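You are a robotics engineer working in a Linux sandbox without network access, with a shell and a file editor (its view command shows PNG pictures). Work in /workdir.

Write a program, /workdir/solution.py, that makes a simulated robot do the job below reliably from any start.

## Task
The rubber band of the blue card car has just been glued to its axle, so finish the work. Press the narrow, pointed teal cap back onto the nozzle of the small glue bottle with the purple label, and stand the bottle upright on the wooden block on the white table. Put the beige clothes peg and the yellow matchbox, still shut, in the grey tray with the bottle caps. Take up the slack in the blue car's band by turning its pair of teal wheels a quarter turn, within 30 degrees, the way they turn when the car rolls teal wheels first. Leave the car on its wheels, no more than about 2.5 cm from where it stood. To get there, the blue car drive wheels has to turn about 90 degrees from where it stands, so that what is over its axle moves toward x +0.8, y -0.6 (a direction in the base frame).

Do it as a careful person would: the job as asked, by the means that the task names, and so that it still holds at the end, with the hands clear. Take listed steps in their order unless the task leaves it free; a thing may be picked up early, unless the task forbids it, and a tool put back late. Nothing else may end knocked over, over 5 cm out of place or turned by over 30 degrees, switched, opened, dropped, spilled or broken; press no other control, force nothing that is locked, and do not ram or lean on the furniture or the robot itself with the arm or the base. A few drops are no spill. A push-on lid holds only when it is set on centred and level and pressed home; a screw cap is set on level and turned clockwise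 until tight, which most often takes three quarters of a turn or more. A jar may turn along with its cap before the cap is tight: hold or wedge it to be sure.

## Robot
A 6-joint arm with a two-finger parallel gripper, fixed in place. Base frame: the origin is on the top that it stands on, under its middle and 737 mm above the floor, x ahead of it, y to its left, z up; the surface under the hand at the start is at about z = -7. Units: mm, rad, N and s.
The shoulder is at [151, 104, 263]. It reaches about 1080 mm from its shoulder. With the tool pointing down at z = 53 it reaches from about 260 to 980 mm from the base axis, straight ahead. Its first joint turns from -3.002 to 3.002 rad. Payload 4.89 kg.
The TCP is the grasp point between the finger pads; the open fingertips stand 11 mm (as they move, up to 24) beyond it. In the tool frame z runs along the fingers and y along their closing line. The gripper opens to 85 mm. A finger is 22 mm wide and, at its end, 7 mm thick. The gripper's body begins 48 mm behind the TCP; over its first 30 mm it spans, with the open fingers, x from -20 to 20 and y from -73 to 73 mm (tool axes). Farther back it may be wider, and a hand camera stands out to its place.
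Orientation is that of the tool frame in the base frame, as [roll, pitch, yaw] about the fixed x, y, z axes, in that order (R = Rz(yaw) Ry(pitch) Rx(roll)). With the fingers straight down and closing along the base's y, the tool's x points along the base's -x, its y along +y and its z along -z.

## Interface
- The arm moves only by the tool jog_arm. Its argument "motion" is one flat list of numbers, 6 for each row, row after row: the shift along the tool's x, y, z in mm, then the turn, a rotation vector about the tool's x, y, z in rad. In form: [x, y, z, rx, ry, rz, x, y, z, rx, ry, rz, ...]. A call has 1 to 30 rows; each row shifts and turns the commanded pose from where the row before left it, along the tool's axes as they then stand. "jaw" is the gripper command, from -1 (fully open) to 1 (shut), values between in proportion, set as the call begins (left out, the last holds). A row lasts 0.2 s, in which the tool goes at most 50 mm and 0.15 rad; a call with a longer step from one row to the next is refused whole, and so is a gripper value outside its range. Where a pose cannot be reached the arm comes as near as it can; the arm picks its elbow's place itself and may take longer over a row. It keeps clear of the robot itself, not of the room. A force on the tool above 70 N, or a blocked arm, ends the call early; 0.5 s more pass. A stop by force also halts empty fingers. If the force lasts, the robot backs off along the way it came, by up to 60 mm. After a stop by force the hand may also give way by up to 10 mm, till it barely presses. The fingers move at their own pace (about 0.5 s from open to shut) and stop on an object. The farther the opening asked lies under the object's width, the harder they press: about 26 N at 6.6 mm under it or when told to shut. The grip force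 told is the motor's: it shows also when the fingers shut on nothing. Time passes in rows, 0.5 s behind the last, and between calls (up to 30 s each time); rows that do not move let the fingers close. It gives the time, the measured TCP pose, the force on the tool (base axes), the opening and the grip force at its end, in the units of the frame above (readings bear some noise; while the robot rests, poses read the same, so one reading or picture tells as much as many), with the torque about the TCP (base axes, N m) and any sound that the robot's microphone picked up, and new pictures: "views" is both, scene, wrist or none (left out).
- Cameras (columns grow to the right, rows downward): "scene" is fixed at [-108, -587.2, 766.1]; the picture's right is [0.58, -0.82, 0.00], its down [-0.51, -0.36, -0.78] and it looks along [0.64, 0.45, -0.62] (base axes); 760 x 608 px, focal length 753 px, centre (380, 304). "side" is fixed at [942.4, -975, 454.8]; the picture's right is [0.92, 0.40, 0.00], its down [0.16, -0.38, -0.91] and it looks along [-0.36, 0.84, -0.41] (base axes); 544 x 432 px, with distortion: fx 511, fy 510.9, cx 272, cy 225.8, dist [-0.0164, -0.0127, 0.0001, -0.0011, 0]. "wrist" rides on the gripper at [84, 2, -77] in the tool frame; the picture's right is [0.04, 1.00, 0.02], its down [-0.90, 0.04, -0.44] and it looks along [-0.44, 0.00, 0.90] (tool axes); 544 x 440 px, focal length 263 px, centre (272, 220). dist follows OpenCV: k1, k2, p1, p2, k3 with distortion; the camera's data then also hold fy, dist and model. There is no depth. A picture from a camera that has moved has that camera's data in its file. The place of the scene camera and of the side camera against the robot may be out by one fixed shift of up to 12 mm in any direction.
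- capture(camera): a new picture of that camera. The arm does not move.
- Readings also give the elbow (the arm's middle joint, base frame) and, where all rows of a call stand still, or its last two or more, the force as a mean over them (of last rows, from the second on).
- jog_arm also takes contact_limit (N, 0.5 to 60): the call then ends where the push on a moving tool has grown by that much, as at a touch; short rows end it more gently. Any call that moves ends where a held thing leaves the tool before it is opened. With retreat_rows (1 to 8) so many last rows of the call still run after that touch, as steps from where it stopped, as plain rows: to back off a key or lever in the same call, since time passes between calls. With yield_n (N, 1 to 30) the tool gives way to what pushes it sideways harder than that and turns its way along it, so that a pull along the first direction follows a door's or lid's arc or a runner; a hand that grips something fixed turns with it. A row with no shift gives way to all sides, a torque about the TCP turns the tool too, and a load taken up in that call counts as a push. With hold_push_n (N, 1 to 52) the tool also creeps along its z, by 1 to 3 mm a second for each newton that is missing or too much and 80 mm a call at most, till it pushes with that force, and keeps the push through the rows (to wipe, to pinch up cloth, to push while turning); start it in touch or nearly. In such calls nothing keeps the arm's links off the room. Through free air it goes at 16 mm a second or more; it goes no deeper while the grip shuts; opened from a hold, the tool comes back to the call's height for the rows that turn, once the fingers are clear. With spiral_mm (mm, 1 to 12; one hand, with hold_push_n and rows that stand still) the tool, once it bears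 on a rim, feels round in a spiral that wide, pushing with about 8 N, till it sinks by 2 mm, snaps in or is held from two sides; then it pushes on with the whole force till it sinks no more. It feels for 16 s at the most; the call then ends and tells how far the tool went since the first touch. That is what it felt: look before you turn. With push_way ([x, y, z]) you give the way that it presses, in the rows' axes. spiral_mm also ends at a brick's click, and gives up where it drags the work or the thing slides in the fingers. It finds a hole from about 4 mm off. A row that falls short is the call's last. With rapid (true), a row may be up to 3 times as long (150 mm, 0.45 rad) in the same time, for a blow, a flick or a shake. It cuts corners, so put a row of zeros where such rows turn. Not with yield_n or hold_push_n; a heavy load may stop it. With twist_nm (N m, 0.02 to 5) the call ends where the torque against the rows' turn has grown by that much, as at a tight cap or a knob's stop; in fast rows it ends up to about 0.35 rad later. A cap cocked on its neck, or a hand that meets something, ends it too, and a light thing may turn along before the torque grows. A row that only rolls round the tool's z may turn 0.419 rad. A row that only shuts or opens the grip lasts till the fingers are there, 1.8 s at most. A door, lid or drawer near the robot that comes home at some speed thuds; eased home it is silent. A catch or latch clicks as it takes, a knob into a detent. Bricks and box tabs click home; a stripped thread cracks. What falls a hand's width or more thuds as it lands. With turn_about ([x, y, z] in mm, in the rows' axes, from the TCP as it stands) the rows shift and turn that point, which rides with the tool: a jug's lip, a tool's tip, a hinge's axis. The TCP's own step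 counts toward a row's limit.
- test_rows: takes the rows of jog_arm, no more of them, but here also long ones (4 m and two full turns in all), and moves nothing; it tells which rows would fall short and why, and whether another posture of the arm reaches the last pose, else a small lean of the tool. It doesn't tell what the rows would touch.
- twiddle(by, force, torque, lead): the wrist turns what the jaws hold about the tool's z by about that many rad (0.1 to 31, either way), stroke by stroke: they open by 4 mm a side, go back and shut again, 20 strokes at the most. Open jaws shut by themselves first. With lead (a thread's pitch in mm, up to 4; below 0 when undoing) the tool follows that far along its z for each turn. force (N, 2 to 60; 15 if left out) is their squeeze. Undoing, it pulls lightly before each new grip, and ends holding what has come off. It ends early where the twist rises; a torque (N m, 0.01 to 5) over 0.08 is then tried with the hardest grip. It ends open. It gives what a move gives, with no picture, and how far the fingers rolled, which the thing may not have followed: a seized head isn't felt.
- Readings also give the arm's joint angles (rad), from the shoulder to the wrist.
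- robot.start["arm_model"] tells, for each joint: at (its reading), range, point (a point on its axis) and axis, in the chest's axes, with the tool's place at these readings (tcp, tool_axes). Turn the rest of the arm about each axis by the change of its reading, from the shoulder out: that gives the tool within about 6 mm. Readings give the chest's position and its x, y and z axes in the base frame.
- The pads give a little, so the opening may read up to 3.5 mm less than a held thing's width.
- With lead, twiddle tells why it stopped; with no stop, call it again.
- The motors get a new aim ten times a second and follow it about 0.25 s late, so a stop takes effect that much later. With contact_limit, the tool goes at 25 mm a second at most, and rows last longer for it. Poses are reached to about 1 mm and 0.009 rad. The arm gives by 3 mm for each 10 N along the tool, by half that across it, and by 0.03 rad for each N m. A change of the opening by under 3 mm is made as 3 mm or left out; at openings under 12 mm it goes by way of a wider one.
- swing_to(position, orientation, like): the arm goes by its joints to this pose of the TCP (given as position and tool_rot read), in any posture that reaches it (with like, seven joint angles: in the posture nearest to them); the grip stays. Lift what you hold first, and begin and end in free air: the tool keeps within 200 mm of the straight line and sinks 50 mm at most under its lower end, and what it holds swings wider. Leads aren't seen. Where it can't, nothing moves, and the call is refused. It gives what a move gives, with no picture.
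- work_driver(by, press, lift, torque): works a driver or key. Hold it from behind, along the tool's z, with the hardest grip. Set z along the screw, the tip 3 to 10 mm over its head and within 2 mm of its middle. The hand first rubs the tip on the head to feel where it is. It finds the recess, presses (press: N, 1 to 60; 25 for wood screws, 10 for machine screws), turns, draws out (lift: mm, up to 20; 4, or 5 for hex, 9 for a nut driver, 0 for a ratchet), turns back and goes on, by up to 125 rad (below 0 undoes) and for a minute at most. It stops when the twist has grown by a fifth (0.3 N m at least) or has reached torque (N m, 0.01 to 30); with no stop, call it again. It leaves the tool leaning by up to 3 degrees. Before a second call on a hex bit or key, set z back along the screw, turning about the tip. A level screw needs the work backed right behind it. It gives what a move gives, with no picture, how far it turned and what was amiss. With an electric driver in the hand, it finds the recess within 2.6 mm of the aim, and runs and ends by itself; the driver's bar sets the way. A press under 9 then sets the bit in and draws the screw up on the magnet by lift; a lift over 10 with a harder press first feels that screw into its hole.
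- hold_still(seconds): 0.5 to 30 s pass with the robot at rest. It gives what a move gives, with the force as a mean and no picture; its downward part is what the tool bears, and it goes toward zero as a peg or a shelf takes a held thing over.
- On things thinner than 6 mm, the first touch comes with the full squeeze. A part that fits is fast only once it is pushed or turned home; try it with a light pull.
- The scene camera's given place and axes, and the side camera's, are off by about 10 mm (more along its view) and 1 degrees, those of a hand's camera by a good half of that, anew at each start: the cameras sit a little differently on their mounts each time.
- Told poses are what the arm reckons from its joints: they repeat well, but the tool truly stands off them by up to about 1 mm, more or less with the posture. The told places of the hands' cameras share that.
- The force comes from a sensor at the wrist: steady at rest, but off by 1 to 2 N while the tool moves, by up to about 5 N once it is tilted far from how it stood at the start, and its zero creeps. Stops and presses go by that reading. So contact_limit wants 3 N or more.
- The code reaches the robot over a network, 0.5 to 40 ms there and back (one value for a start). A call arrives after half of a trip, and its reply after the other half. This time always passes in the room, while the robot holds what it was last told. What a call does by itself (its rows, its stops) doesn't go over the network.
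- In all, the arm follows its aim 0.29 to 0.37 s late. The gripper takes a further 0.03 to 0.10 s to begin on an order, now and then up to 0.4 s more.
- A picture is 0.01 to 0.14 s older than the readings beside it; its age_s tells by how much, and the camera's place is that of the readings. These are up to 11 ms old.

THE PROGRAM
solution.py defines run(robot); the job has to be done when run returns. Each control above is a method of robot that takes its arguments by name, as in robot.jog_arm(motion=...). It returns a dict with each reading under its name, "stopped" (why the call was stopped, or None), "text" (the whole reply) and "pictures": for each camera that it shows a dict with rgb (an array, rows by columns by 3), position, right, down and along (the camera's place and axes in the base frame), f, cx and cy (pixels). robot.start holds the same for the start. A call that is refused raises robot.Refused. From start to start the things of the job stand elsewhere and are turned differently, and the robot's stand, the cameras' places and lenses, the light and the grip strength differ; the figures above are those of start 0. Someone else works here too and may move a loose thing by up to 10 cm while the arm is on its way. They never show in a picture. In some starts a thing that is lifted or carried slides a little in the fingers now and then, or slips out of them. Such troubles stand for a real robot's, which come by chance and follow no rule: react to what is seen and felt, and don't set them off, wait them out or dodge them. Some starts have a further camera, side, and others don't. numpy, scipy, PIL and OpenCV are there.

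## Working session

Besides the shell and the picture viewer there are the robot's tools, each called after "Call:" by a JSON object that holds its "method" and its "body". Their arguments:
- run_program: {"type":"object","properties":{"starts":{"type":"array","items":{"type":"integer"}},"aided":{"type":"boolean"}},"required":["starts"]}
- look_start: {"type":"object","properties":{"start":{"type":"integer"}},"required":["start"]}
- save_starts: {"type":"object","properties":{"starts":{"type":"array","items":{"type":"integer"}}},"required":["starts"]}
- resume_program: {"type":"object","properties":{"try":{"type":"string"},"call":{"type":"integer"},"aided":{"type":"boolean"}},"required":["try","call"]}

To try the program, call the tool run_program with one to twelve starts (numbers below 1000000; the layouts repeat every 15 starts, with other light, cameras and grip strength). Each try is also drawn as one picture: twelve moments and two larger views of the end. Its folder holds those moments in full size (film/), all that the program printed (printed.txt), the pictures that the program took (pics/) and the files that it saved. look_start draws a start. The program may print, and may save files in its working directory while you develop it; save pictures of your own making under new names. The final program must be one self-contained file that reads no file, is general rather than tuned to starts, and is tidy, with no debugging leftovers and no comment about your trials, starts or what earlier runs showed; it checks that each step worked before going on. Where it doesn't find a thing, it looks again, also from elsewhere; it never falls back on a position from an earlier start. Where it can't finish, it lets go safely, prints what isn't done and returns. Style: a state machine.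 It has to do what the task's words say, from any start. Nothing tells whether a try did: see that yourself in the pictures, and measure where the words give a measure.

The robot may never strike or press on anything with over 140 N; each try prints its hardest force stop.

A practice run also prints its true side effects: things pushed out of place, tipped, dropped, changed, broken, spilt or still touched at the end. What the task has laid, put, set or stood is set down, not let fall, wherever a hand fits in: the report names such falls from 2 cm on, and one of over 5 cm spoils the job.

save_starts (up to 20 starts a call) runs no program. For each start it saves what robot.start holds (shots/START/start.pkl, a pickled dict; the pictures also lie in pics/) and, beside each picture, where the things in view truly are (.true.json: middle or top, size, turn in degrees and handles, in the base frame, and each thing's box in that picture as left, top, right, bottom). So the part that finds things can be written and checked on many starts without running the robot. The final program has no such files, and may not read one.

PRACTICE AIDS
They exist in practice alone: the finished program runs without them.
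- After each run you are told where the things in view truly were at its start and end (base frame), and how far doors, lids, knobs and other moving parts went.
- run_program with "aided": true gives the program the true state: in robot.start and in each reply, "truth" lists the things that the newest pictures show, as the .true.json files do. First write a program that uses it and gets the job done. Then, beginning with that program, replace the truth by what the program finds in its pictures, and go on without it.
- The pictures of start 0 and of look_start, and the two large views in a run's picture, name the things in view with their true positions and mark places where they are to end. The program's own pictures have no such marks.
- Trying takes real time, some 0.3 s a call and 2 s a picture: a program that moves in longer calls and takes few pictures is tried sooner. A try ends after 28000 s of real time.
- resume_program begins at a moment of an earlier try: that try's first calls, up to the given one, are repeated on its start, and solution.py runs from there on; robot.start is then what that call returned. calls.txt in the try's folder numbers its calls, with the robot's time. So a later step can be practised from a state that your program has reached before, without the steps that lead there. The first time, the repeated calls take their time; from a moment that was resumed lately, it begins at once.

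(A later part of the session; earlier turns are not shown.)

```bash
cd /workdir && cat src/e_room.py src/f_worker.py
```

```text
# ---------------------------------------------------------------- the room

def hand_points(gap):
    """Points on those sides of the hand that could meet something, in the tool frame."""
    tip, inner = tip_length(gap), gap / 2
    knuckle = 64 + gap / 9
    finger = [(11, inner, tip), (11, inner + 3.5, tip), (11, inner + FINGER_THICKNESS, tip),
              (11, inner, tip - 18), (8, inner + 12, tip - 8), (8, inner + 14, tip - 18),
              (19, inner, tip - 38), (19, inner + 17, tip - 38), (19, (inner + 17 + knuckle) / 2, tip - 48),
              (14, knuckle, tip - 80 + gap / 3.5), (20, knuckle, tip - 100), (38, 38, -60), (38, 38, -120)]
    points = [(x * half, side * y, z) for half, y, z in finger for x in (-1, -0.5, 0, 0.5, 1) for side in (1, -1)]
    camera = [(x, y, z) for x in (58, 84, 110) for y in (-26, 0, 26) for z in (-62, -108)]
    wrist = [(*(radius * way), z) for way in COMPASS[::2] for radius, z in ((56, -125), (56, -200), (62, -320))]
    return np.array(points + camera + wrist, float)


class Room:
    """What stands on the table, as far as the pictures have shown, and the wall behind it."""

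    CELL = 3.0
    TALL = np.arange(40.0, 170.0, 15.0)

    def __init__(self, centre, table):
        self.table = table
        self.grid = level_grid(centre, 810, self.CELL, table)
        self.littered = np.ones(self.grid.shape[:2], bool)
        self.solid = np.ones((len(self.TALL), *self.littered.shape), bool)
        self.known = {}
        self.bottle_caps = []
        self.wall = np.zeros(3), np.inf

    def update(self, views, subject=None):
        """Space through which the bare table or the views' subject is seen is empty."""
        bare, covered, hidden = np.zeros((3, *self.littered.shape), bool)
        for view in views:
            steep = np.linalg.norm(self.grid - view.position, axis=-1) < 2.2 * (view.position[2] - self.table)
            known = np.zeros_like(view.clear)
            for thing in self.known.values():
                if view.grain(thing.foot) * view.focal > thing.size[0]:
                    known |= view.outline(thing.corners(4.0))
            unknown = morph(view.clear, cv2.MORPH_ERODE, 4) & ~view.bare & ~known
            bare |= steep & (view.sample(view.bare, self.grid) > 0.5)
            covered |= steep & (view.sample(unknown, self.grid) > 0.5)
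            hidden |= steep & (view.sample(known, self.grid) > 0.5)
            empty = view.bare | view.outline(subject.corners(6.0)) if subject else view.bare
            empty = morph(morph(empty, cv2.MORPH_ERODE, 8), cv2.MORPH_DILATE, 6)
            for layer, height in zip(self.solid, self.TALL):
                layer &= view.sample(empty, self.grid + height * UP) < 0.5
        self.littered = ~bare & (covered | self.littered & ~hidden)

    def remove(self, kind):
        if kind in self.known:
            elsewhere = self.known.pop(kind).inset(self.grid) < -4
            self.littered &= elsewhere
            self.solid &= elsewhere

    def heights(self, points, bulky_height, ignore=None):
        """How high things stand at a grid of points; bulky litter has at least the given height."""
        bulky = morph(self.littered, cv2.MORPH_OPEN, 2)
        relief = np.maximum(np.where(bulky, bulky_height, 4.0) * self.littered,
                            (self.solid * (self.TALL[:, None, None] + 8)).max(0))
        heights = lookup(relief, self.grid, points)
        things = [thing for kind, thing in self.known.items() if kind != ignore] + self.bottle_caps
        for thing in self.known.values():
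            heights[thing.inset(points) > -4] = 0.0
        for thing in things:
            inset = thing.inset(points)
            covers = np.abs(inset) < 3 if thing is self.known.get("tray") else inset > 0
            heights = np.maximum(heights, covers * (thing.top - self.table))
        return heights

    def wall_gap(self, points):
        normal, distance = self.wall
        return distance - (points @ normal).max(-1)

    def holds(self, place, hub):
        """Whether a place is surely over the table: near the hub and not much farther from the wall."""
        return apart(place, hub) < 420 and (place - hub) @ self.wall[0] > -110


def lookup(values, grid, points):
    """The values of a level grid's cells at the points."""
    cells = np.rint((points - grid[0, 0])[..., :2] / (grid[0, 1, 0] - grid[0, 0, 0]))
    column, row = np.moveaxis(np.clip(cells, 0, len(grid) - 1).astype(int), -1, 0)
    return values[row, column]


class Surroundings:
    """Distances to whatever stands around one place, for several heights."""

    LEVELS = np.array([0.0, 5, 12, 18, 24, 33, 45, 60, 80, 100, 125, 150, 200])

    def __init__(self, room, centre, ignore=None, half=260, cell=1.0):
        self.room = room
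        self.grid = level_grid(centre, half, cell, room.table)
        heights = room.heights(self.grid, 30.0, ignore)

        def depth(mask):
            return cell * np.clip(cv2.distanceTransform(mask.astype(np.uint8), cv2.DIST_L2, 5) - 0.5, 0, 99)

        self.distances = np.stack([depth(heights <= level) - depth(heights > level) for level in self.LEVELS], -1)

    def clearance(self, points, litter=False):
        """The least sideways distance of each set of points, heeding flat litter only if asked to."""
        levels = np.searchsorted(self.LEVELS, points[..., 2] - self.room.table - 2) - 1
        levels = np.maximum(levels, 0 if litter else 1)[..., None]
        return np.take_along_axis(lookup(self.distances, self.grid, points), levels, -1).min((-1, -2))


# ---------------------------------------------------------------- skills

ROUND_KINDS = ("cap", "bottle")
WALL_MARGIN = 6.0
TIP_HEIGHTS = {"cap": 4.0, "bottle": 14.0, "peg": 2.8, "matchbox": 3.2, "car": 7.7}
RELEASE_SLACK = {"cap": 16.0, "bottle": 22.0, "peg": 9.0, "matchbox": 7.0, "car": 16.0}
# Close looks: turn to either side of the arm, slant from the vertical, distance.
VANTAGES = {"bottle": (0.8, 0.85, 215), "cap": (0.9, 0.45, 225), "tray": (0.5, 0.35, 270)}
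# The first pictures: turn from the arm's plane, camera height, pitch, distance back from the middle.
SURVEY_VIEWS = ((-1.7, 400, -0.15, 0), (-0.4, 400, 0.3, 0), (0.0, 400, -0.1, 0), (1.7, 400, -0.15, 0),
                (1.9, 400, 0.35, 0), (2.7, 300, -0.45, 0), (1.2, 240, -0.1, 100), (0.0, 220, 0.15, 130),
                (-1.2, 270, -0.6, 0), (-2.7, 240, 0.0, 110))


@dataclass(frozen=True)
class Load:
    """A thing in the fingers: its foot and outline in the tool frame, and the pitch that stands it upright."""
    kind: str
    foot: np.ndarray
    points: np.ndarray
    pitch: float
    gap: float

    @staticmethod
    def taken(kind, thing, pose, gap):
        """The closing fingers centre the thing and turn it parallel to themselves."""
        yaw = thing.yaw - wrap(thing.yaw - pose.yaw, np.pi / 2)
        across = pose.axes[:, 1]
        thing = replace(thing, yaw=yaw, foot=thing.foot + across * (across @ (pose.point - thing.foot)))
        foot, pitch = thing.foot, pose.pitch
        if thing.fallen and kind in ROUND_KINDS:
            foot = foot + thing.size[2] / 2 * UP - thing.size[0] / 2 * heading(yaw)
            pitch += np.pi / 2 * np.cos(yaw - pose.yaw)
        return Load(kind, (foot - pose.point) @ pose.axes, (thing.hull() - pose.point) @ pose.axes, pitch, gap)

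    def pose_for(self, foot, yaw):
        return Pose(foot, yaw, self.pitch).by_point(self.foot)


def grasp_options(kind, thing):
    """Ways to take a thing: how awkward each is, the pose, the opening before and the width gripped."""
    lowest = thing.foot[2] + TIP_HEIGHTS[kind]
    pitches = np.arange(-0.7, 0.71, 0.1)
    if kind in ROUND_KINDS and not thing.fallen:
        for yaw, pitch, slack in product(np.arange(24) * np.pi / 12, pitches, (20, 10)):
            pose = Pose.of_tips(thing.foot, lowest, thing.size[1], yaw, pitch)
            yield 12 * abs(pitch) - slack / 10, pose, thing.size[1] + slack, thing.size[1]
        return
    if kind in ROUND_KINDS:
        lowest = thing.foot[2] + 2.5
        stances = [(0.0, 0.0, pitch) for pitch in (-1.05, -1.15)] + [(np.pi, 0.0, pitch) for pitch in (0.52, 0.42)]
        offsets = (3.0,) if kind == "cap" else (-12.0, -8.0)
    else:
        turns = np.arange(0, 4, 1 if kind == "matchbox" else 2) * np.pi / 2
        skews = {"peg": np.arange(-1.0, 1.01, 0.2), "matchbox": (-0.3, -0.15, 0.0, 0.15, 0.3)}.get(kind, (0.0,))
        stances = list(product(turns, skews, pitches))
        offsets = {"peg": (5.0, -3.0, 13.0, 21.0, -11.0), "matchbox": (0.0, 9.0, -9.0), "car": (6.0,)}[kind]
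    for (turn, skew, pitch), offset, slack in product(stances, offsets, (18, 9)):
        lengthwise = abs(np.sin(turn)) > 0.5
        if lengthwise and offset:
            continue
        width = thing.size[0 if lengthwise else 1]
        pose = Pose.of_tips(thing.foot + offset * heading(thing.yaw), lowest, width, thing.yaw + turn + skew, pitch)
        opening = width / np.cos(skew) + FINGER_WIDTH * abs(np.tan(skew)) + slack
        awkward = 12 * abs(pitch) + 14 * abs(skew) + 6 * lengthwise + abs(offset - offsets[0]) / 5 - slack / 10
        yield awkward, pose, min(opening, FULL_GAP), width


class Worker:
    """Looks for things, takes them and sets them down."""

    def __init__(self, robot):
        self.robot, self.arm = robot, Arm(robot)
        self.mount = np.zeros(6)
        self.camera = (np.array(robot.start["pictures"]["wrist"]["position"]) - self.arm.point) @ self.arm.axes
        self.hub = at(self.arm.point, 0.0)
        self.room = None
        self.load = None
        self.overview = []
        self.close_views = {}
        self.missed_grasps = []

    # Getting about

    def body(self, gap=None):
        """Tool-frame points of the hand and its load."""
        points = hand_points(self.arm.gap if gap is None else gap)
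        return points if self.load is None else np.vstack([points, self.load.points])

    def ground(self):
        """The height at which each place of the room can be passed with room to spare."""
        return ndimage.maximum_filter(self.room.heights(self.room.grid, 68.0), 11) + self.room.table + 14

    def travel(self, goal, gap=None):
        """Go up, across and down: well above everything when empty, and low over the table with a load."""
        arm, room, start, ground = self.arm, self.room, self.arm.pose, self.ground()
        body = self.body(max(arm.gap, gap or 0.0))
        least = room.table + (28 if self.load else 125)
        margin = min(25.0, room.wall_gap(start.apply(body)), room.wall_gap(goal.apply(body))) - 3

        def route(*vias):
            legs = zip([start, *vias], [*vias, goal])
            poses = [start] + [pose for leg in legs for pose in arm.between(*leg, 30.0)]
            points = np.array([pose.apply(body) for pose in poses])
            if room.wall_gap(points).min() < margin:
                return np.inf, poses
            lift = (np.maximum(lookup(ground, room.grid, points), least) - points[..., 2]).max(1)
            heights = ndimage.maximum_filter1d(lift + [pose.point[2] for pose in poses], 3)
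            drop = np.maximum(points[..., 2].min(1) + lift - least - 15, 0) if self.load else 0.0
            heights = np.maximum(ndimage.grey_closing(heights, 5), min(start.point[2], goal.point[2]))
            return len(poses) + np.sum(drop) / 15, [pose.at_height(z) for pose, z in zip(poses, heights)]

        routes = [route()]
        if routes[0][0] > len(routes[0][1]) + 4:
            halfway = routes[0][1][len(routes[0][1]) // 2]
            for place, like in product(level_grid(halfway.point, 300, 75, 0).reshape(-1, 3), (start, halfway, goal)):
                via = replace(like, point=at(place, halfway.point[2]))
                if arm.reaches(via) and room.holds(place, self.hub):
                    routes.append(route(via))
            away = -room.wall[0] * 110
            routes.append(route(start.shifted(away), goal.shifted(away)))
        cost, poses = min(routes, key=lambda option: option[0])
        if not np.isfinite(cost):
            raise Setback("the wall is in the way")
        arm.move(*[arm.within_reach(pose) for pose in poses], goal, gap=gap, step=35.0 if self.load else 48.0)

    # Looking

    def capture(self, camera="wrist"):
        picture = self.robot.capture(camera=camera)["pictures"][camera]
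        tool = (self.arm.point, self.arm.axes, self.arm.gap) if camera == "wrist" else None
        view = View(picture, tool, self.mount)
        if tool and self.load:
            view.clear = view.clear & ~morph(view.outline(self.arm.pose.apply(self.load.points)), cv2.MORPH_DILATE, 14)
        return view

    def view_from(self, place, yaw, pitch):
        """A picture with the hand camera high in the air at place."""
        self.arm.move(self.arm.within_reach(Pose(place, yaw, pitch).by_point(self.camera)), step=48.0)
        return self.capture()

    def look_at(self, aim, turn, slant, distance):
        """A picture of aim, from as near as may be to that side of the arm, slant and distance."""
        gap = None if self.load else FULL_GAP
        body, ground = self.body(gap), self.ground()
        changes = product(np.arange(-0.75, 0.76, 0.25), np.arange(-0.2, 0.71, 0.1), (0, 30, 60, 110, 180))
        for swing, lean, back in sorted(changes, key=lambda c: abs(c[0]) + 2.5 * abs(c[1]) + c[2] / 120):
            yaw = self.arm.outward(aim) + turn + swing
            place = aim + (distance + back) * turned(yaw, slant + lean)[:, 2]
            pose = Pose(place, yaw, slant + lean - 0.3).by_point(self.camera)
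            points = pose.apply(body)
            if (self.arm.reaches(pose) and self.room.wall_gap(points) > 25
                    and np.all(points[:, 2] > lookup(ground, self.room.grid, points))):
                self.travel(pose, gap)
                return self.capture()
        return None

    def leads(self, kind):
        """Places where the thing might be, from ever more pictures."""
        def sighted(views):
            things = [(thing.misfit + view.grain(thing.foot) / 4 + 0.5 * thing.fallen, thing)
                      for view in views for thing in find(kind, [view], self.room.table, worst=2.6)]
            things = [(rank - 0.25 * sum(apart(thing.foot, other.foot) < 40 for _, other in things), thing)
                      for rank, thing in things if apart(thing.foot, self.arm.pivot) < 1200]
            return [thing.foot for _, thing in sorted(things, key=lambda entry: entry[0])]

        if kind in self.room.known:
            yield self.room.known[kind].foot
        else:
            yield from sighted(self.overview)
        for centre, height in ((self.arm.point, 340), (self.hub, 400)):
            centre = centre - self.room.wall[0] * max(0.0, 260 - self.room.wall_gap(centre[None]))
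            for turn in (0.0, 1.4, 2.7, -1.4, -2.7):
                pose = Pose(at(centre, height), self.arm.outward(centre) + turn, 0.1).by_point(self.camera)
                self.travel(self.arm.within_reach(pose), None if self.load else FULL_GAP)
                yield from sighted([self.capture(), self.capture("scene")])

    def inspect(self, kind, lead):
        """Look at a place from two sides; gives the thing if it is in both pictures."""
        turn, slant, distance = VANTAGES.get(kind, (0.9, 0.3, 235))
        side = np.copysign(turn, wrap(self.arm.pose.yaw - self.arm.outward(self.arm.point)))
        views = [self.look_at(lead + 10 * UP, way, slant, distance) for way in (side, -side)]
        if None in views:
            return None
        things = find(kind, views, self.room.table)
        self.room.remove(kind)
        if things:
            self.room.known[kind], self.close_views[kind] = things[0], views
        self.room.update(views, self.room.known.get(kind))
        return self.room.known.get(kind)

    def locate(self, kind):
        """Find the thing and measure it from close by."""
        tried = []
        for lead in self.leads(kind):
            if any(apart(lead, place) < 45 for place in tried):
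                continue
            tried.append(lead)
            for _ in range(3):
                thing = self.inspect(kind, lead)
                if thing is None:
                    break
                if apart(thing.foot, lead) < 35:
                    return thing
                lead = thing.foot
        raise Setback(f"the {kind} is nowhere to be seen")

    def confirm_unmoved(self, kind, z):
        """Check that the coloured patches which the thing showed at height z are still there."""
        thing = self.room.known[kind]
        grid = level_grid(thing.foot, 120, 1.0, z)
        vivid = np.all([view.sample(view.vividness, grid) > 0.22 for view in self.close_views[kind]], 0)
        core = morph(vivid & (thing.inset(grid) > 0), cv2.MORPH_ERODE, 2)
        view = self.capture()
        marks = core & ~morph(core, cv2.MORPH_ERODE, 3) & (view.sample(view.clear, grid) > 0.5)
        if marks.any() and np.mean(view.sample(view.vividness, grid)[marks] > 0.14) < 0.75:
            raise Setback(f"the {kind} has moved")

    # Handling

    def plan_grasp(self, kind, thing):
        around = Surroundings(self.room, thing.foot, ignore=kind)
        best_cost, best = np.inf, None
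        for awkward, pose, opening, width in sorted(grasp_options(kind, thing), key=lambda option: option[0]):
            if awkward > best_cost:
                break
            if not (self.arm.reaches(pose) and self.arm.reaches(pose.shifted(45 * UP))):
                continue
            points = pose.apply(hand_points(opening))
            if self.room.wall_gap(points) < WALL_MARGIN:
                continue
            cost = (awkward + max(0.0, 12 - around.clearance(points)) ** 2 / 10
                    + 3 * (around.clearance(points - 3 * UP, litter=True) < 1)
                    + 0.3 * abs(wrap(pose.yaw - self.arm.outward(pose.point)))
                    + sum(4 * (apart(pose.point, other.point) < 6 and abs(wrap(pose.yaw - other.yaw)) < 0.3)
                          for other in self.missed_grasps))
            if cost < best_cost:
                best_cost, best = cost, (pose, opening, width)
        if best is None:
            raise Setback(f"the {kind} is out of reach")
        return best

    def grasp(self, kind, thing):
        """Shut the fingers on a thing that has just been located."""
        arm = self.arm
        pose, opening, width = self.plan_grasp(kind, thing)
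        above = max(thing.size[2] - TIP_HEIGHTS[kind], 10.0) + 22
        self.travel(arm.within_reach(pose.shifted(above * UP)), opening)
        self.confirm_unmoved(kind, thing.top - (12 if kind in ROUND_KINDS and not thing.fallen else 3))
        arm.move(pose.shifted((above - 10) * UP), within=0.9)
        self.missed_grasps.append(pose)
        if arm.feel_to(pose, limit=5.0) and arm.point[2] > pose.point[2] + 2:
            raise Setback(f"the fingers met something beside the {kind}")
        arm.move(pose, step=5.0, within=1.0)
        for gap in np.arange(opening - 7, width, -7):
            arm.set_gap(gap)
        arm.set_gap(max(width - 14, 0.0) if width > 28 else 0.0)
        if not width - 6.5 < arm.gap < width + 4.5:
            arm.set_gap(opening)
            raise Setback(f"the fingers did not get the {kind}")
        self.missed_grasps.pop()
        self.load = Load.taken(kind, thing, arm.pose, arm.gap)
        self.room.remove(kind)

    def confirm_held(self):
        if self.arm.gap < self.load.gap - 5:
            raise Setback(f"the {self.load.kind} slipped out of the fingers")

    def touch_down(self, pose, above=12.0, below=5.0):
        """Lower the hand gently until it or its load touches. Gives how far above pose that was."""
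        if (self.arm.feel_to(pose.shifted(above * UP))
                or self.arm.feel_to(pose.shifted(-below * UP), limit=3.0, step=1.2)):
            return self.arm.point[2] - pose.point[2]
        return -np.inf

    def release(self):
        """Open a little, note where the load stands and draw the fingers out upwards."""
        arm, load = self.arm, self.load
        points, foot = arm.pose.apply(load.points), arm.pose.apply(load.foot)
        size = np.ptp(points @ turned(arm.pose.yaw), axis=0)
        self.room.known[load.kind] = Thing(foot, arm.pose.yaw, size, 1.0, 0.0)
        self.load = None
        arm.set_gap(load.gap + RELEASE_SLACK[load.kind])
        self.withdraw(points[:, 2].max() + 40 - arm.point[2])

    def withdraw(self, rise):
        pose = self.arm.pose
        self.arm.move(pose.shifted(rise / 2 * UP), self.arm.within_reach(pose.shifted(rise * UP)), step=12.0)

    def set_down(self, foot, yaw, leeway=7.0, onto=None):
        """Carry the load to a place, feel that it rests there and let go."""
        pose = self.load.pose_for(foot, yaw)
        self.travel(pose.shifted(26 * UP))
        self.confirm_held()
        if onto:
            self.confirm_unmoved(*onto)
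        self.arm.move(pose.shifted(22 * UP), within=0.9)
        if not -np.inf < self.touch_down(pose) < leeway:
            raise Setback(f"the {self.load.kind} did not come to rest where it should")
        self.confirm_held()
        self.release()

    def set_aside(self):
        """Stand the load on a free part of the table where it is easy to take again."""
        arm, room = self.arm, self.room
        around = Surroundings(room, self.hub, half=520, cell=2.0)
        places = level_grid(self.hub, 400, 16, room.table).reshape(-1, 3)
        places = np.array([place for place in places if room.holds(place, self.hub) and room.wall_gap(place[None]) > 170
                           and arm.reaches(Pose(place + 60 * UP, arm.outward(place)), spare=60.0)])
        options = []
        for yaw in arm.pose.yaw + np.arange(-5, 7) * np.pi / 6:
            pose = self.load.pose_for(np.zeros(3), yaw)
            points = pose.apply(self.body(self.load.gap + 12)) + places[:, None]
            costs = (np.linalg.norm(places - arm.point, axis=1) / 30 + abs(wrap(yaw - arm.pose.yaw))
                     - np.minimum(around.clearance(points), 45) - np.minimum(around.clearance(points, True), 15))
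            options += [(cost, place, yaw) for cost, place in zip(costs, places)]
        for _, place, yaw in sorted(options, key=lambda option: option[0]):
            if arm.reaches(self.load.pose_for(place, yaw), spare=30.0):
                return self.set_down(place, yaw, leeway=22.0)
        raise Setback("there is no free place on the table")

    def let_go(self):
        """After a setback: put down what is held and get clear."""
        arm = self.arm
        if self.load:
            arm.jog([[0.0] * 6] * 3)
            if arm.gap < self.load.gap - 5:
                self.room.known[self.load.kind] = Thing(at(arm.point, self.room.table), 0.0, np.ones(3), 1.0, 0.0)
                self.load = None
        self.withdraw(25.0 if self.load else max(self.room.table + 130 - arm.point[2], 10.0))
        if self.load:
            self.set_aside()
```

```bash
cd /workdir && cat src/g_job.py src/x_debug.py; cat build.sh dev.py ed.py mont.py
```

```text
# ---------------------------------------------------------------- the job

LONGEST_ROLL = 21.0


class State(Enum):
    SURVEY = "survey the table"
    SEAT_CAP = "set the cap on the nozzle"
    PRESS_CAP = "press the cap home"
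    STAND_BOTTLE = "stand the bottle on the block"
    STOW_PEG = "put the peg in the tray"
    STOW_MATCHBOX = "put the matchbox in the tray"
    WIND = "turn the teal wheels"
    DONE = "done"


class Job(Worker):
    """The state machine: each step checks its own result and gives the next state."""

    ATTEMPTS = 7

    def __init__(self, robot):
        super().__init__(robot)
        self.cap_top = None
        self.car_home = None

    def run(self):
        steps = {State.SURVEY: self.survey, State.SEAT_CAP: self.seat_cap, State.PRESS_CAP: self.press_cap,
                 State.STAND_BOTTLE: self.stand_bottle, State.STOW_PEG: self.stow_peg,
                 State.STOW_MATCHBOX: self.stow_matchbox, State.WIND: self.wind}
        order, state, visits, undone = list(State), State.SURVEY, Counter(), []
        while state is not State.DONE:
            visits[state] += 1
            if visits[state] > self.ATTEMPTS:
                undone.append(state)
                state = order[order.index(state) + 1]
                continue
            try:
                state = steps[state]()
            except (Setback, self.robot.Refused) as trouble:
                print(f"Could not {state.value}: {trouble}")
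                self.recover()
        self.withdraw(80.0)
        print("Not done: " + ", ".join(state.value for state in undone) if undone else "The job is done.")

    def recover(self):
        for _ in range(3):
            try:
                return self.let_go()
            except (Setback, self.robot.Refused) as trouble:
                print(f"Could not let go: {trouble}")

    def survey(self):
        """Calibrate the hand camera, feel the table's height and find the wall."""
        arm = self.arm
        fixed = [View(picture) for name, picture in self.robot.start["pictures"].items() if name != "wrist"]
        cars = [car for view in fixed for car in find("car", [view], 0.0, worst=3.0)]
        if cars:
            self.hub = cars[0].foot
        outward = arm.outward(self.hub)
        views = [self.view_from(at(self.hub - back * heading(outward + turn), height), outward + turn, pitch)
                 for turn, height, pitch, back in SURVEY_VIEWS]
        self.mount = calibrate_mount(views, match_marks(views, self.hub, -4.0))
        views = [View(view.picture, view.tool, self.mount) for view in views]
        self.overview = views + fixed
        self.room = Room(self.hub, -4.0)
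        self.room.update(views)
        self.room = Room(self.hub, self.feel_table())
        self.room.update(views)
        self.hub = at(self.hub, self.room.table)
        normal, distance = find_wall(views, next(self.leads("tray"), self.hub))
        self.room.wall = normal, distance - 20
        tray = self.locate("tray")
        self.room.wall = find_wall(views + self.close_views["tray"], tray.foot)
        return State.SEAT_CAP

    def feel_table(self):
        room = self.room
        free = ndimage.distance_transform_edt(~room.littered) * room.CELL
        merit = np.minimum(free, 80) - np.linalg.norm(room.grid - self.hub, axis=-1) / 2
        place = room.grid[np.unravel_index(merit.argmax(), merit.shape)]
        pose = Pose.of_tips(place, room.table, 0.0, self.arm.outward(place))
        self.travel(pose.shifted(45 * UP), gap=0.0)
        height = self.touch_down(pose, above=20.0, below=22.0)
        if not np.isfinite(height):
            raise Setback("the fingers did not meet the table")
        self.withdraw(60.0)
        return room.table + height

    def upright(self, kind):
        """Locate the cap or the bottle, and stand it up if it has fallen over."""
        thing = self.locate(kind)
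        if thing.fallen:
            self.grasp(kind, thing)
            self.set_aside()
            thing = self.locate(kind)
        if thing.fallen:
            raise Setback(f"the {kind} fell over again")
        return thing

    def seat_cap(self):
        arm = self.arm
        self.locate("block")
        self.upright("bottle")
        cap = self.upright("cap")
        self.grasp("cap", cap)
        bottle = self.locate("bottle")
        if bottle.fallen:
            raise Setback("the bottle has fallen over")
        seat = bottle.foot + CAP_SEAT * bottle.scale * UP
        pose = self.load.pose_for(seat, arm.outward(seat))
        over_nozzle = pose.shifted((bottle.top - seat[2] + 12) * UP)
        self.travel(over_nozzle.shifted(8 * UP))
        arm.move(over_nozzle, within=0.8)
        self.confirm_held()
        arm.sounds.clear()
        height = self.touch_down(pose, above=bottle.top - seat[2] + 8, below=7.0)
        if not -np.inf < height < 12:
            raise Setback("the cap missed the nozzle")
        self.cap_top = seat + (height + cap.size[2]) * UP
        self.release()
        return State.PRESS_CAP

    def press_cap(self):
        """Press on the cap with shut fingers, ever harder, until it is heard to snap."""
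        arm = self.arm

        def snapped():
            return any("snap" in sound or "click" in sound for sound in arm.sounds)

        pose = Pose.of_tips(self.cap_top, self.cap_top[2], 0.0, arm.pose.yaw)
        arm.move(pose.shifted(18 * UP), gap=0.0)
        arm.move(pose.shifted(10 * UP), within=0.8)
        unloaded = arm.force[2]
        if not np.isfinite(self.touch_down(pose, above=8.0, below=14.0)):
            self.withdraw(40.0)
            return State.SEAT_CAP
        pushed = np.zeros(3)
        while not snapped() and arm.force[2] - unloaded < 58 and pushed[2] > -28:
            shift = at(np.clip(0.8 * (pose.point - arm.point), -0.8, 0.8), -1.3)
            arm.nudge(shift)
            pushed += shift
        arm.nudge(-pushed)
        self.withdraw(40.0)
        if not snapped():
            return State.SEAT_CAP
        self.room.known.pop("cap", None)
        return State.STAND_BOTTLE

    def stand_bottle(self):
        block, bottle = self.locate("block"), self.upright("bottle")
        if block.inset(bottle.foot) > bottle.size[0] / 2 + 2 and bottle.foot[2] > block.top - 10:
            return State.STOW_PEG
        self.grasp("bottle", bottle)
        self.set_down(at(block.foot, block.top), self.arm.outward(block.foot), leeway=16.0, onto=("block", block.top))
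        return State.STAND_BOTTLE

    def look_into_tray(self):
        """Locate the tray, its bottle caps and what has been put in it."""
        room, tray = self.room, self.locate("tray")
        views = self.close_views["tray"]
        stowed = {}
        for kind in ("peg", "matchbox"):
            for thing in find(kind, views, room.table + TRAY_FLOOR):
                if tray.inset(thing.corners()).min() > -4:
                    stowed.setdefault(kind, thing)
        room.known.update(stowed)
        room.bottle_caps = [cap for cap in find_bottle_caps(views, tray)
                            if all(thing.inset(cap.foot) < -5 for thing in stowed.values())]
        return tray, stowed

    def spot_in_tray(self, load):
        """The place and yaw with the most room for a load and the fingers, and how much room that is."""
        room, tray = self.room, self.room.known["tray"]
        around = Surroundings(room, tray.foot)
        places = level_grid(tray.foot, 110, 1.5, room.table + TRAY_FLOOR).reshape(-1, 3)
        places = places[tray.inset(places) > 20]
        body = np.vstack([hand_points(load.gap + RELEASE_SLACK[load.kind]), load.points])
        options = []
        for yaw in tray.yaw + np.arange(48) * np.pi / 24:
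            if self.arm.reaches(load.pose_for(tray.foot, yaw)):
                points = load.pose_for(np.zeros(3), yaw).apply(body) + places[:, None]
                clearance = around.clearance(points)
                merit = (np.minimum(clearance, 10) - 2 * np.maximum(0, WALL_MARGIN + 3 - room.wall_gap(points))
                         - 0.5 * abs(wrap(yaw - bearing(room.wall[0]))))
                options.append((merit.max(), places[merit.argmax()], yaw, clearance[merit.argmax()]))
        if not options:
            raise Setback("the tray is out of reach")
        return max(options, key=lambda option: option[0])[1:]

    def make_room(self):
        """Ease the tray's bottle caps aside until the matchbox fits between them. Gives its berth."""
        for attempt in range(4):
            tray = self.room.known["tray"]
            box = Thing(np.zeros(3), 0.0, MATCHBOX_SIZE * tray.scale, 1.0, 0.0)
            grip = Pose.of_tips(box.foot, TIP_HEIGHTS["matchbox"], box.size[1], 0.0)
            foot, yaw, clearance = self.spot_in_tray(Load.taken("matchbox", box, grip, box.size[1]))
            berth = replace(box, foot=foot, yaw=yaw)
            if clearance > 3.0 or attempt == 3:
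                return berth
            fingers = replace(berth, size=np.array([FINGER_WIDTH, box.size[1] + 28, box.size[2]]))
            for cap in self.room.bottle_caps:
                places = level_grid(cap.foot, 24, 1.0, cap.foot[2]).reshape(-1, 3)
                needed = cap.size[0] / 2 + 6.5
                places = places[np.maximum(berth.inset(places), fingers.inset(places)) < -needed]
                goal = min(places, key=lambda place: apart(place, cap.foot), default=cap.foot)
                if apart(goal, cap.foot) > 1.5:
                    self.push(cap, goal - cap.foot, berth.foot)
            self.withdraw(40.0)
            self.look_into_tray()

    def push(self, cap, shift, start):
        """Shove a bottle cap with the shut fingertips, coming down at start."""
        arm, way = self.arm, shift / np.linalg.norm(shift)
        facing = bearing(self.room.wall[0])
        yaw = facing + np.clip(wrap(bearing(way) - facing, np.pi / 2), -0.6, 0.6)
        reach = np.abs(way @ turned(yaw)) @ [FINGER_WIDTH / 2, FINGER_THICKNESS + 1, 0]
        touch = cap.foot - (cap.size[0] / 2 + reach) * way
        for pitch in (0.0, 0.1, 0.2, 0.3, 0.4):
            poses = [Pose.of_tips(place, cap.foot[2] + 3, 0.0, yaw, pitch) for place in (start, touch, touch + shift)]
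            if min(self.room.wall_gap(pose.apply(hand_points(0.0))) for pose in poses) > WALL_MARGIN:
                self.travel(poses[0].shifted(25 * UP), gap=0.0)
                if not any(arm.feel_to(pose, step=4.0) for pose in poses):
                    arm.move(poses[1], step=10.0)
                self.withdraw(25.0)
                return

    def stow(self, kind):
        """Put the thing in the tray. Tells whether it was seen to lie there already."""
        tray, stowed = self.look_into_tray()
        if kind in stowed and stowed[kind].foot[2] < self.room.table + TRAY_FLOOR + 7:
            return True
        berth = None if "matchbox" in stowed else self.make_room()
        self.grasp(kind, self.locate(kind))
        if abs(self.load.pitch) > 0.25 or self.load.gap > 46:
            self.set_aside()
            self.grasp(kind, self.locate(kind))
        if kind == "peg" and berth:
            self.room.bottle_caps.append(berth)
        foot, yaw, _ = self.spot_in_tray(self.load)
        self.set_down(foot, yaw, onto=("tray", foot[2] + 0.8 * BOTTLE_CAP_SIZE[2]))
        return False

    def stow_peg(self):
        return State.STOW_MATCHBOX if self.stow("peg") else State.STOW_PEG

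    def stow_matchbox(self):
        return State.WIND if self.stow("matchbox") else State.STOW_MATCHBOX

    def wind(self):
        """Roll the car on the table, teal wheels first, until it is seen to have gone far enough."""
        arm, car = self.arm, self.locate("car")
        if self.car_home is None:
            self.car_home = car.foot
        forward = heading(car.yaw)
        remaining = min(np.pi / 2 * WHEEL_RADIUS * car.scale, LONGEST_ROLL) - (car.foot - self.car_home) @ forward
        if abs(remaining) < 2.0:
            return State.DONE
        self.grasp("car", car)
        unloaded = arm.force[2]
        for _ in range(3):
            arm.nudge(np.clip(0.25 * (arm.force[2] - unloaded - 4.5), -1.5, 1.5) * UP)
        arm.nudge(remaining * forward, step=1.5)
        self.release()
        return State.WIND


def run(robot):
    Job(robot).run()


# ======== dev only
import pickle, time, traceback
np.set_printoptions(precision=1, suppress=True, linewidth=170)
_LOG=[]; _D=[0]; _TAG=['']
def _f(x):
    if isinstance(x,Thing): return f"T({x.foot} y{np.degrees(wrap(x.yaw)):.0f} s{x.scale:.3f} m{x.misfit:.2f}{' FALLEN' if x.fallen else ''} w{x.size[1]:.1f})"
    if isinstance(x,Pose): return f"P({x.point} y{np.degrees(wrap(x.yaw)):.0f} p{x.pitch:.2f})"
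    if isinstance(x,Load): return f"L({x.kind} g{x.gap:.1f})"
    if isinstance(x,(tuple,list)): return '('+', '.join(_f(y) for y in x)+')'
    if isinstance(x,dict): return '{'+', '.join(k+':'+_f(y) for k,y in x.items())+'}'
    if isinstance(x,(float,np.floating)): return f"{x:.2f}"
    return str(x)
def _wrap(cls,name,pre=False):
    f=getattr(cls,name)
    def g(self,*a,**k):
        if pre: print('  '*_D[0]+f"[{self.arm.reading['t']:.0f}] {name}{_f(a)}")
        if name=='inspect': _TAG[0]=a[0]
        if name=='confirm_unmoved': _TAG[0]='check '+a[0]
        _D[0]+=pre
        try: r=f(self,*a,**k)
        finally:
            _D[0]-=pre
            if name in('inspect','confirm_unmoved'): _TAG[0]=''
        if not pre: print('  '*_D[0]+f"[{self.arm.reading['t']:.0f}|{len(_LOG)}] {name}{_f(a) if name!='plan_grasp' else ''} -> {_f(r)}"+(f" at {self.arm.point} F{self.arm.force} g{self.arm.gap:.1f} {self.arm.sounds if name=='press_cap' else ''}" if name in('touch_down','grasp','release','press_cap') else ''))
        return r
    setattr(cls,name,g)
for _n in ('inspect','plan_grasp','grasp','touch_down','feel_table','spot_in_tray','push','press_cap','confirm_unmoved'): _wrap(Job,_n)
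for _n in ('survey','seat_cap','stand_bottle','stow','wind','set_aside','let_go'): _wrap(Job,_n,True)
_cap=Job.capture
def _capture(self,camera='wrist'):
    v=_cap(self,camera)
    _LOG.append(dict(tag=_TAG[0],cam=camera,pic=v.picture,p=self.arm.point,R=self.arm.axes,gap=self.arm.gap,truth=_LAST[0].get('truth'),t=self.arm.reading['t'],clear=np.packbits(v.clear)))
    return v
Job.capture=_capture
_mv=Arm.move
def _move(self,*p,**k):
    try: return _mv(self,*p,**k)
    except Setback: print('MOVE',_f(p[-1]),_f(self.pose),self.reading['text'][:900]); raise
Arm.move=_move
_LAST=[{}]
class _Spy:
    def __init__(s,r): s.r=r; s.start=r.start; s.Refused=r.Refused
    def capture(s,**k): _LAST[0]=s.r.capture(**k); return _LAST[0]
    def __getattr__(s,n): return getattr(s.r,n)
def run(robot):
    Job.ATTEMPTS=3
    job=Job(_Spy(robot)); t=time.process_time()
    try: job.run()
    except Exception: print(traceback.format_exc())
    print('cpu',round(time.process_time()-t),'pics',len(_LOG))
    pickle.dump(_LOG,open('log.pkl','wb')); np.save('mount.npy',job.mount)
    if job.room: pickle.dump(dict(table=job.room.table,wall=job.room.wall,hub=job.hub,h=job.room.heights(job.room.grid,30.).astype(np.uint8)),open('room.pkl','wb'))
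#!/bin/sh
# build.sh [final]
cd /workdir
cat src/[a-w]_*.py > solution.py
[ "$1" = final ] || cat src/x_debug.py >> solution.py
python3 -c "import ast;ast.parse(open('solution.py').read())" && wc -l solution.py
import pickle,glob,sys,time
src=''.join(open(f).read() for f in sorted(glob.glob('/workdir/src/[a-w]_*.py')))
exec(compile(src,'all','exec'))
from mont import mont
np.set_printoptions(precision=2,suppress=True,linewidth=160)
def load(d):
    L=pickle.load(open(d+'/log.pkl','rb')); T={}
    for l in L:
        for t in l['truth'] or []: T[t['name']]=t
    return L,T
def mk(l,mount=np.zeros(6)): return View(l['pic'],(l['p'],l['R'],l['gap']) if l['cam']=='wrist' else None,mount)
def sub(f,*pairs):
    p='/workdir/src/'+f; s=open(p).read()
    for a,b in zip(pairs[::2],pairs[1::2]):
        assert s.count(a)==1,(f,s.count(a),a[:70]); s=s.replace(a,b)
    open(p,'w').write(s)
def span(f,a,b,new):
    p='/workdir/src/'+f; s=open(p).read(); i=s.index(a); j=s.index(b,i+1) if b else len(s)
    open(p,'w').write(s[:i]+new+s[j:])
import sys,pickle,cv2,numpy as np
def mont(ims,cols,out,scale=1):
    h=max(i.shape[0] for i in ims); w=max(i.shape[1] for i in ims)
    rows=(len(ims)+cols-1)//cols
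    M=np.zeros((rows*h,cols*w,3),np.uint8)
    for k,i in enumerate(ims): M[k//cols*h:k//cols*h+i.shape[0],k%cols*w:k%cols*w+i.shape[1]]=i
    if scale!=1: M=cv2.resize(M,None,fx=scale,fy=scale,interpolation=cv2.INTER_CUBIC if scale>1 else cv2.INTER_AREA)
    cv2.imwrite(out,M[...,::-1])
if __name__=='__main__':
    L=pickle.load(open(sys.argv[1]+'/log.pkl','rb'))
    idx=[int(x) for x in sys.argv[2].split(',')]
    ims=[]
    for i in idx:
        im=L[i]['pic']['rgb'].copy(); cv2.putText(im,f"{i} {L[i]['tag']}",(5,15),0,0.5,(255,0,0),1); ims.append(im)
    mont(ims,int(sys.argv[3]),'v/m.png',float(sys.argv[4]) if len(sys.argv)>4 else 1)
```

```bash
cd /workdir; ls runs | tr '\n' ' '; cat t_find.py t_room.py t_tray2.py
```

```text
002_start0 003_start0 004_start0 005_start0 005_start1 005_start10 005_start14 005_start3 005_start7 006_start17 006_start19 006_start20 006_start21 006_start23 006_start24 006_start26 006_start27 006_start28 007_start1 008_start1 009_start1 010_start1 011_start0 011_start1 011_start3 from dev import *
N={'cap':'instant glue cap','bottle':'instant glue bottle','block':'wooden block','peg':'beige clothes peg','matchbox':'matchbox','car':'rubber band car','tray':'cap tray'}
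kinds=sys.argv[1].split(',') if len(sys.argv)>1 else N
S={k:dict(tp=[],fp=[],close=[],t=0,scene=0,cal=0) for k in kinds}
for d in sorted(glob.glob('runs/00[56]*')):
    L,T=load(d); m=np.load(d+'/mount.npy'); z0=T['matchbox']['foot_top_z'][0]
    T['rubber band car']=dict(centre=(np.array(T['blue car drive wheels']['centre'])+T['blue car front wheels']['centre'])/2)
    V=[(l,mk(l,m)) for l in L]
    for k in kinds:
        c=T[N[k]]['centre']; t=time.time(); cal=0
        for i,(l,v) in enumerate(V):
            if i>6 and not l['tag'].startswith(N[k]): continue
            F=find(k,[v],z0,3)
            for f in F:
                good=apart(f.foot,c)<(20 if l['cam']=='wrist' else 60)
                S[k]['tp' if good else 'fp'].append((round(f.misfit,2),d[14:],i,f.foot[:2].round().tolist(),f.fallen))
                if good and i==0 and f.misfit<2: S[k]['scene']+=1
                if good and 3<=i<=6 and f.misfit<2: cal=1
        S[k]['cal']+=cal; S[k]['t']+=time.time()-t
        F=find(k,[v for l,v in V if l['tag'].startswith(N[k])][-2:],z0,3)
        if F: f=F[0]; S[k]['close'].append([*(f.foot-at(c,z0)),f.scale/T['cap tray']['size'][0]*200,f.misfit,f.fallen])
for k,s in S.items():
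    print(k,'scene',s['scene'],'cal',s['cal'],'tp',len(s['tp']),np.percentile([x[0] for x in s['tp']],[50,90,100]),'t',round(s['t']/15,1),'close',len(s['close']),np.mean(s['close'],0),np.std(s['close'],0),np.max(s['close'],0)[4].round(2))
    print('    fp',len(s['fp']),sorted(s['fp'])[:5])
from dev import *
ims=[]
for d in [sorted(glob.glob('runs/00[56]*'))[int(i)] for i in sys.argv[1].split(',')]:
    L,T=load(d); m=np.load(d+'/mount.npy'); z0=T['matchbox']['foot_top_z'][0]
    for i in (4,19,20,25):
        v=mk(L[i],m); im=np.clip(v.balanced*190,0,255).astype(np.uint8).copy()
        nb=~v.bare&v.clear; e=nb&~ndimage.binary_erosion(nb); im[e]=(255,0,255); ims.append(im[:400,40:500])
mont(ims,4,'v/t.png',0.9)
from dev import *
for d in sorted(glob.glob('runs/00[56]*')):
    L,T=load(d); m=np.load(d+'/mount.npy'); z0=T['matchbox']['foot_top_z'][0]
    LL=[l for l in L if l['tag'].startswith('cap tray')]
    V=[mk(l,m) for l in LL]
    F=find('tray',V,z0,3); f=F[0]
    t=T['cap tray']; tt=Thing(at(t['centre'],z0),np.radians(t['yaw']),np.array(t['size']),1,0)
    TC=[x for x in LL[-1]['truth'] if x['name']=='bottle cap']
    R=turned(bearing(f.foot-V[-1].position))
    print(d[14:],(f.foot-tt.foot)[:2],'%.1f sc %.3f mis %.2f'%(np.degrees(wrap(f.yaw-tt.yaw,np.pi)),f.scale/t['size'][0]*200,f.misfit),end=' ')
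    for vv in (V[:1],V[1:]):
        C=find_bottle_caps(vv,f)
        e=np.array([((min(C,key=lambda c:apart(c.foot,x['centre'])).foot-x['centre'])@R)[:2] for x in TC])
        print('|',len(C),e.mean(0),e.std(0),end=' ')
    print(np.array(TC[0]['foot_top_z'])-z0)
```

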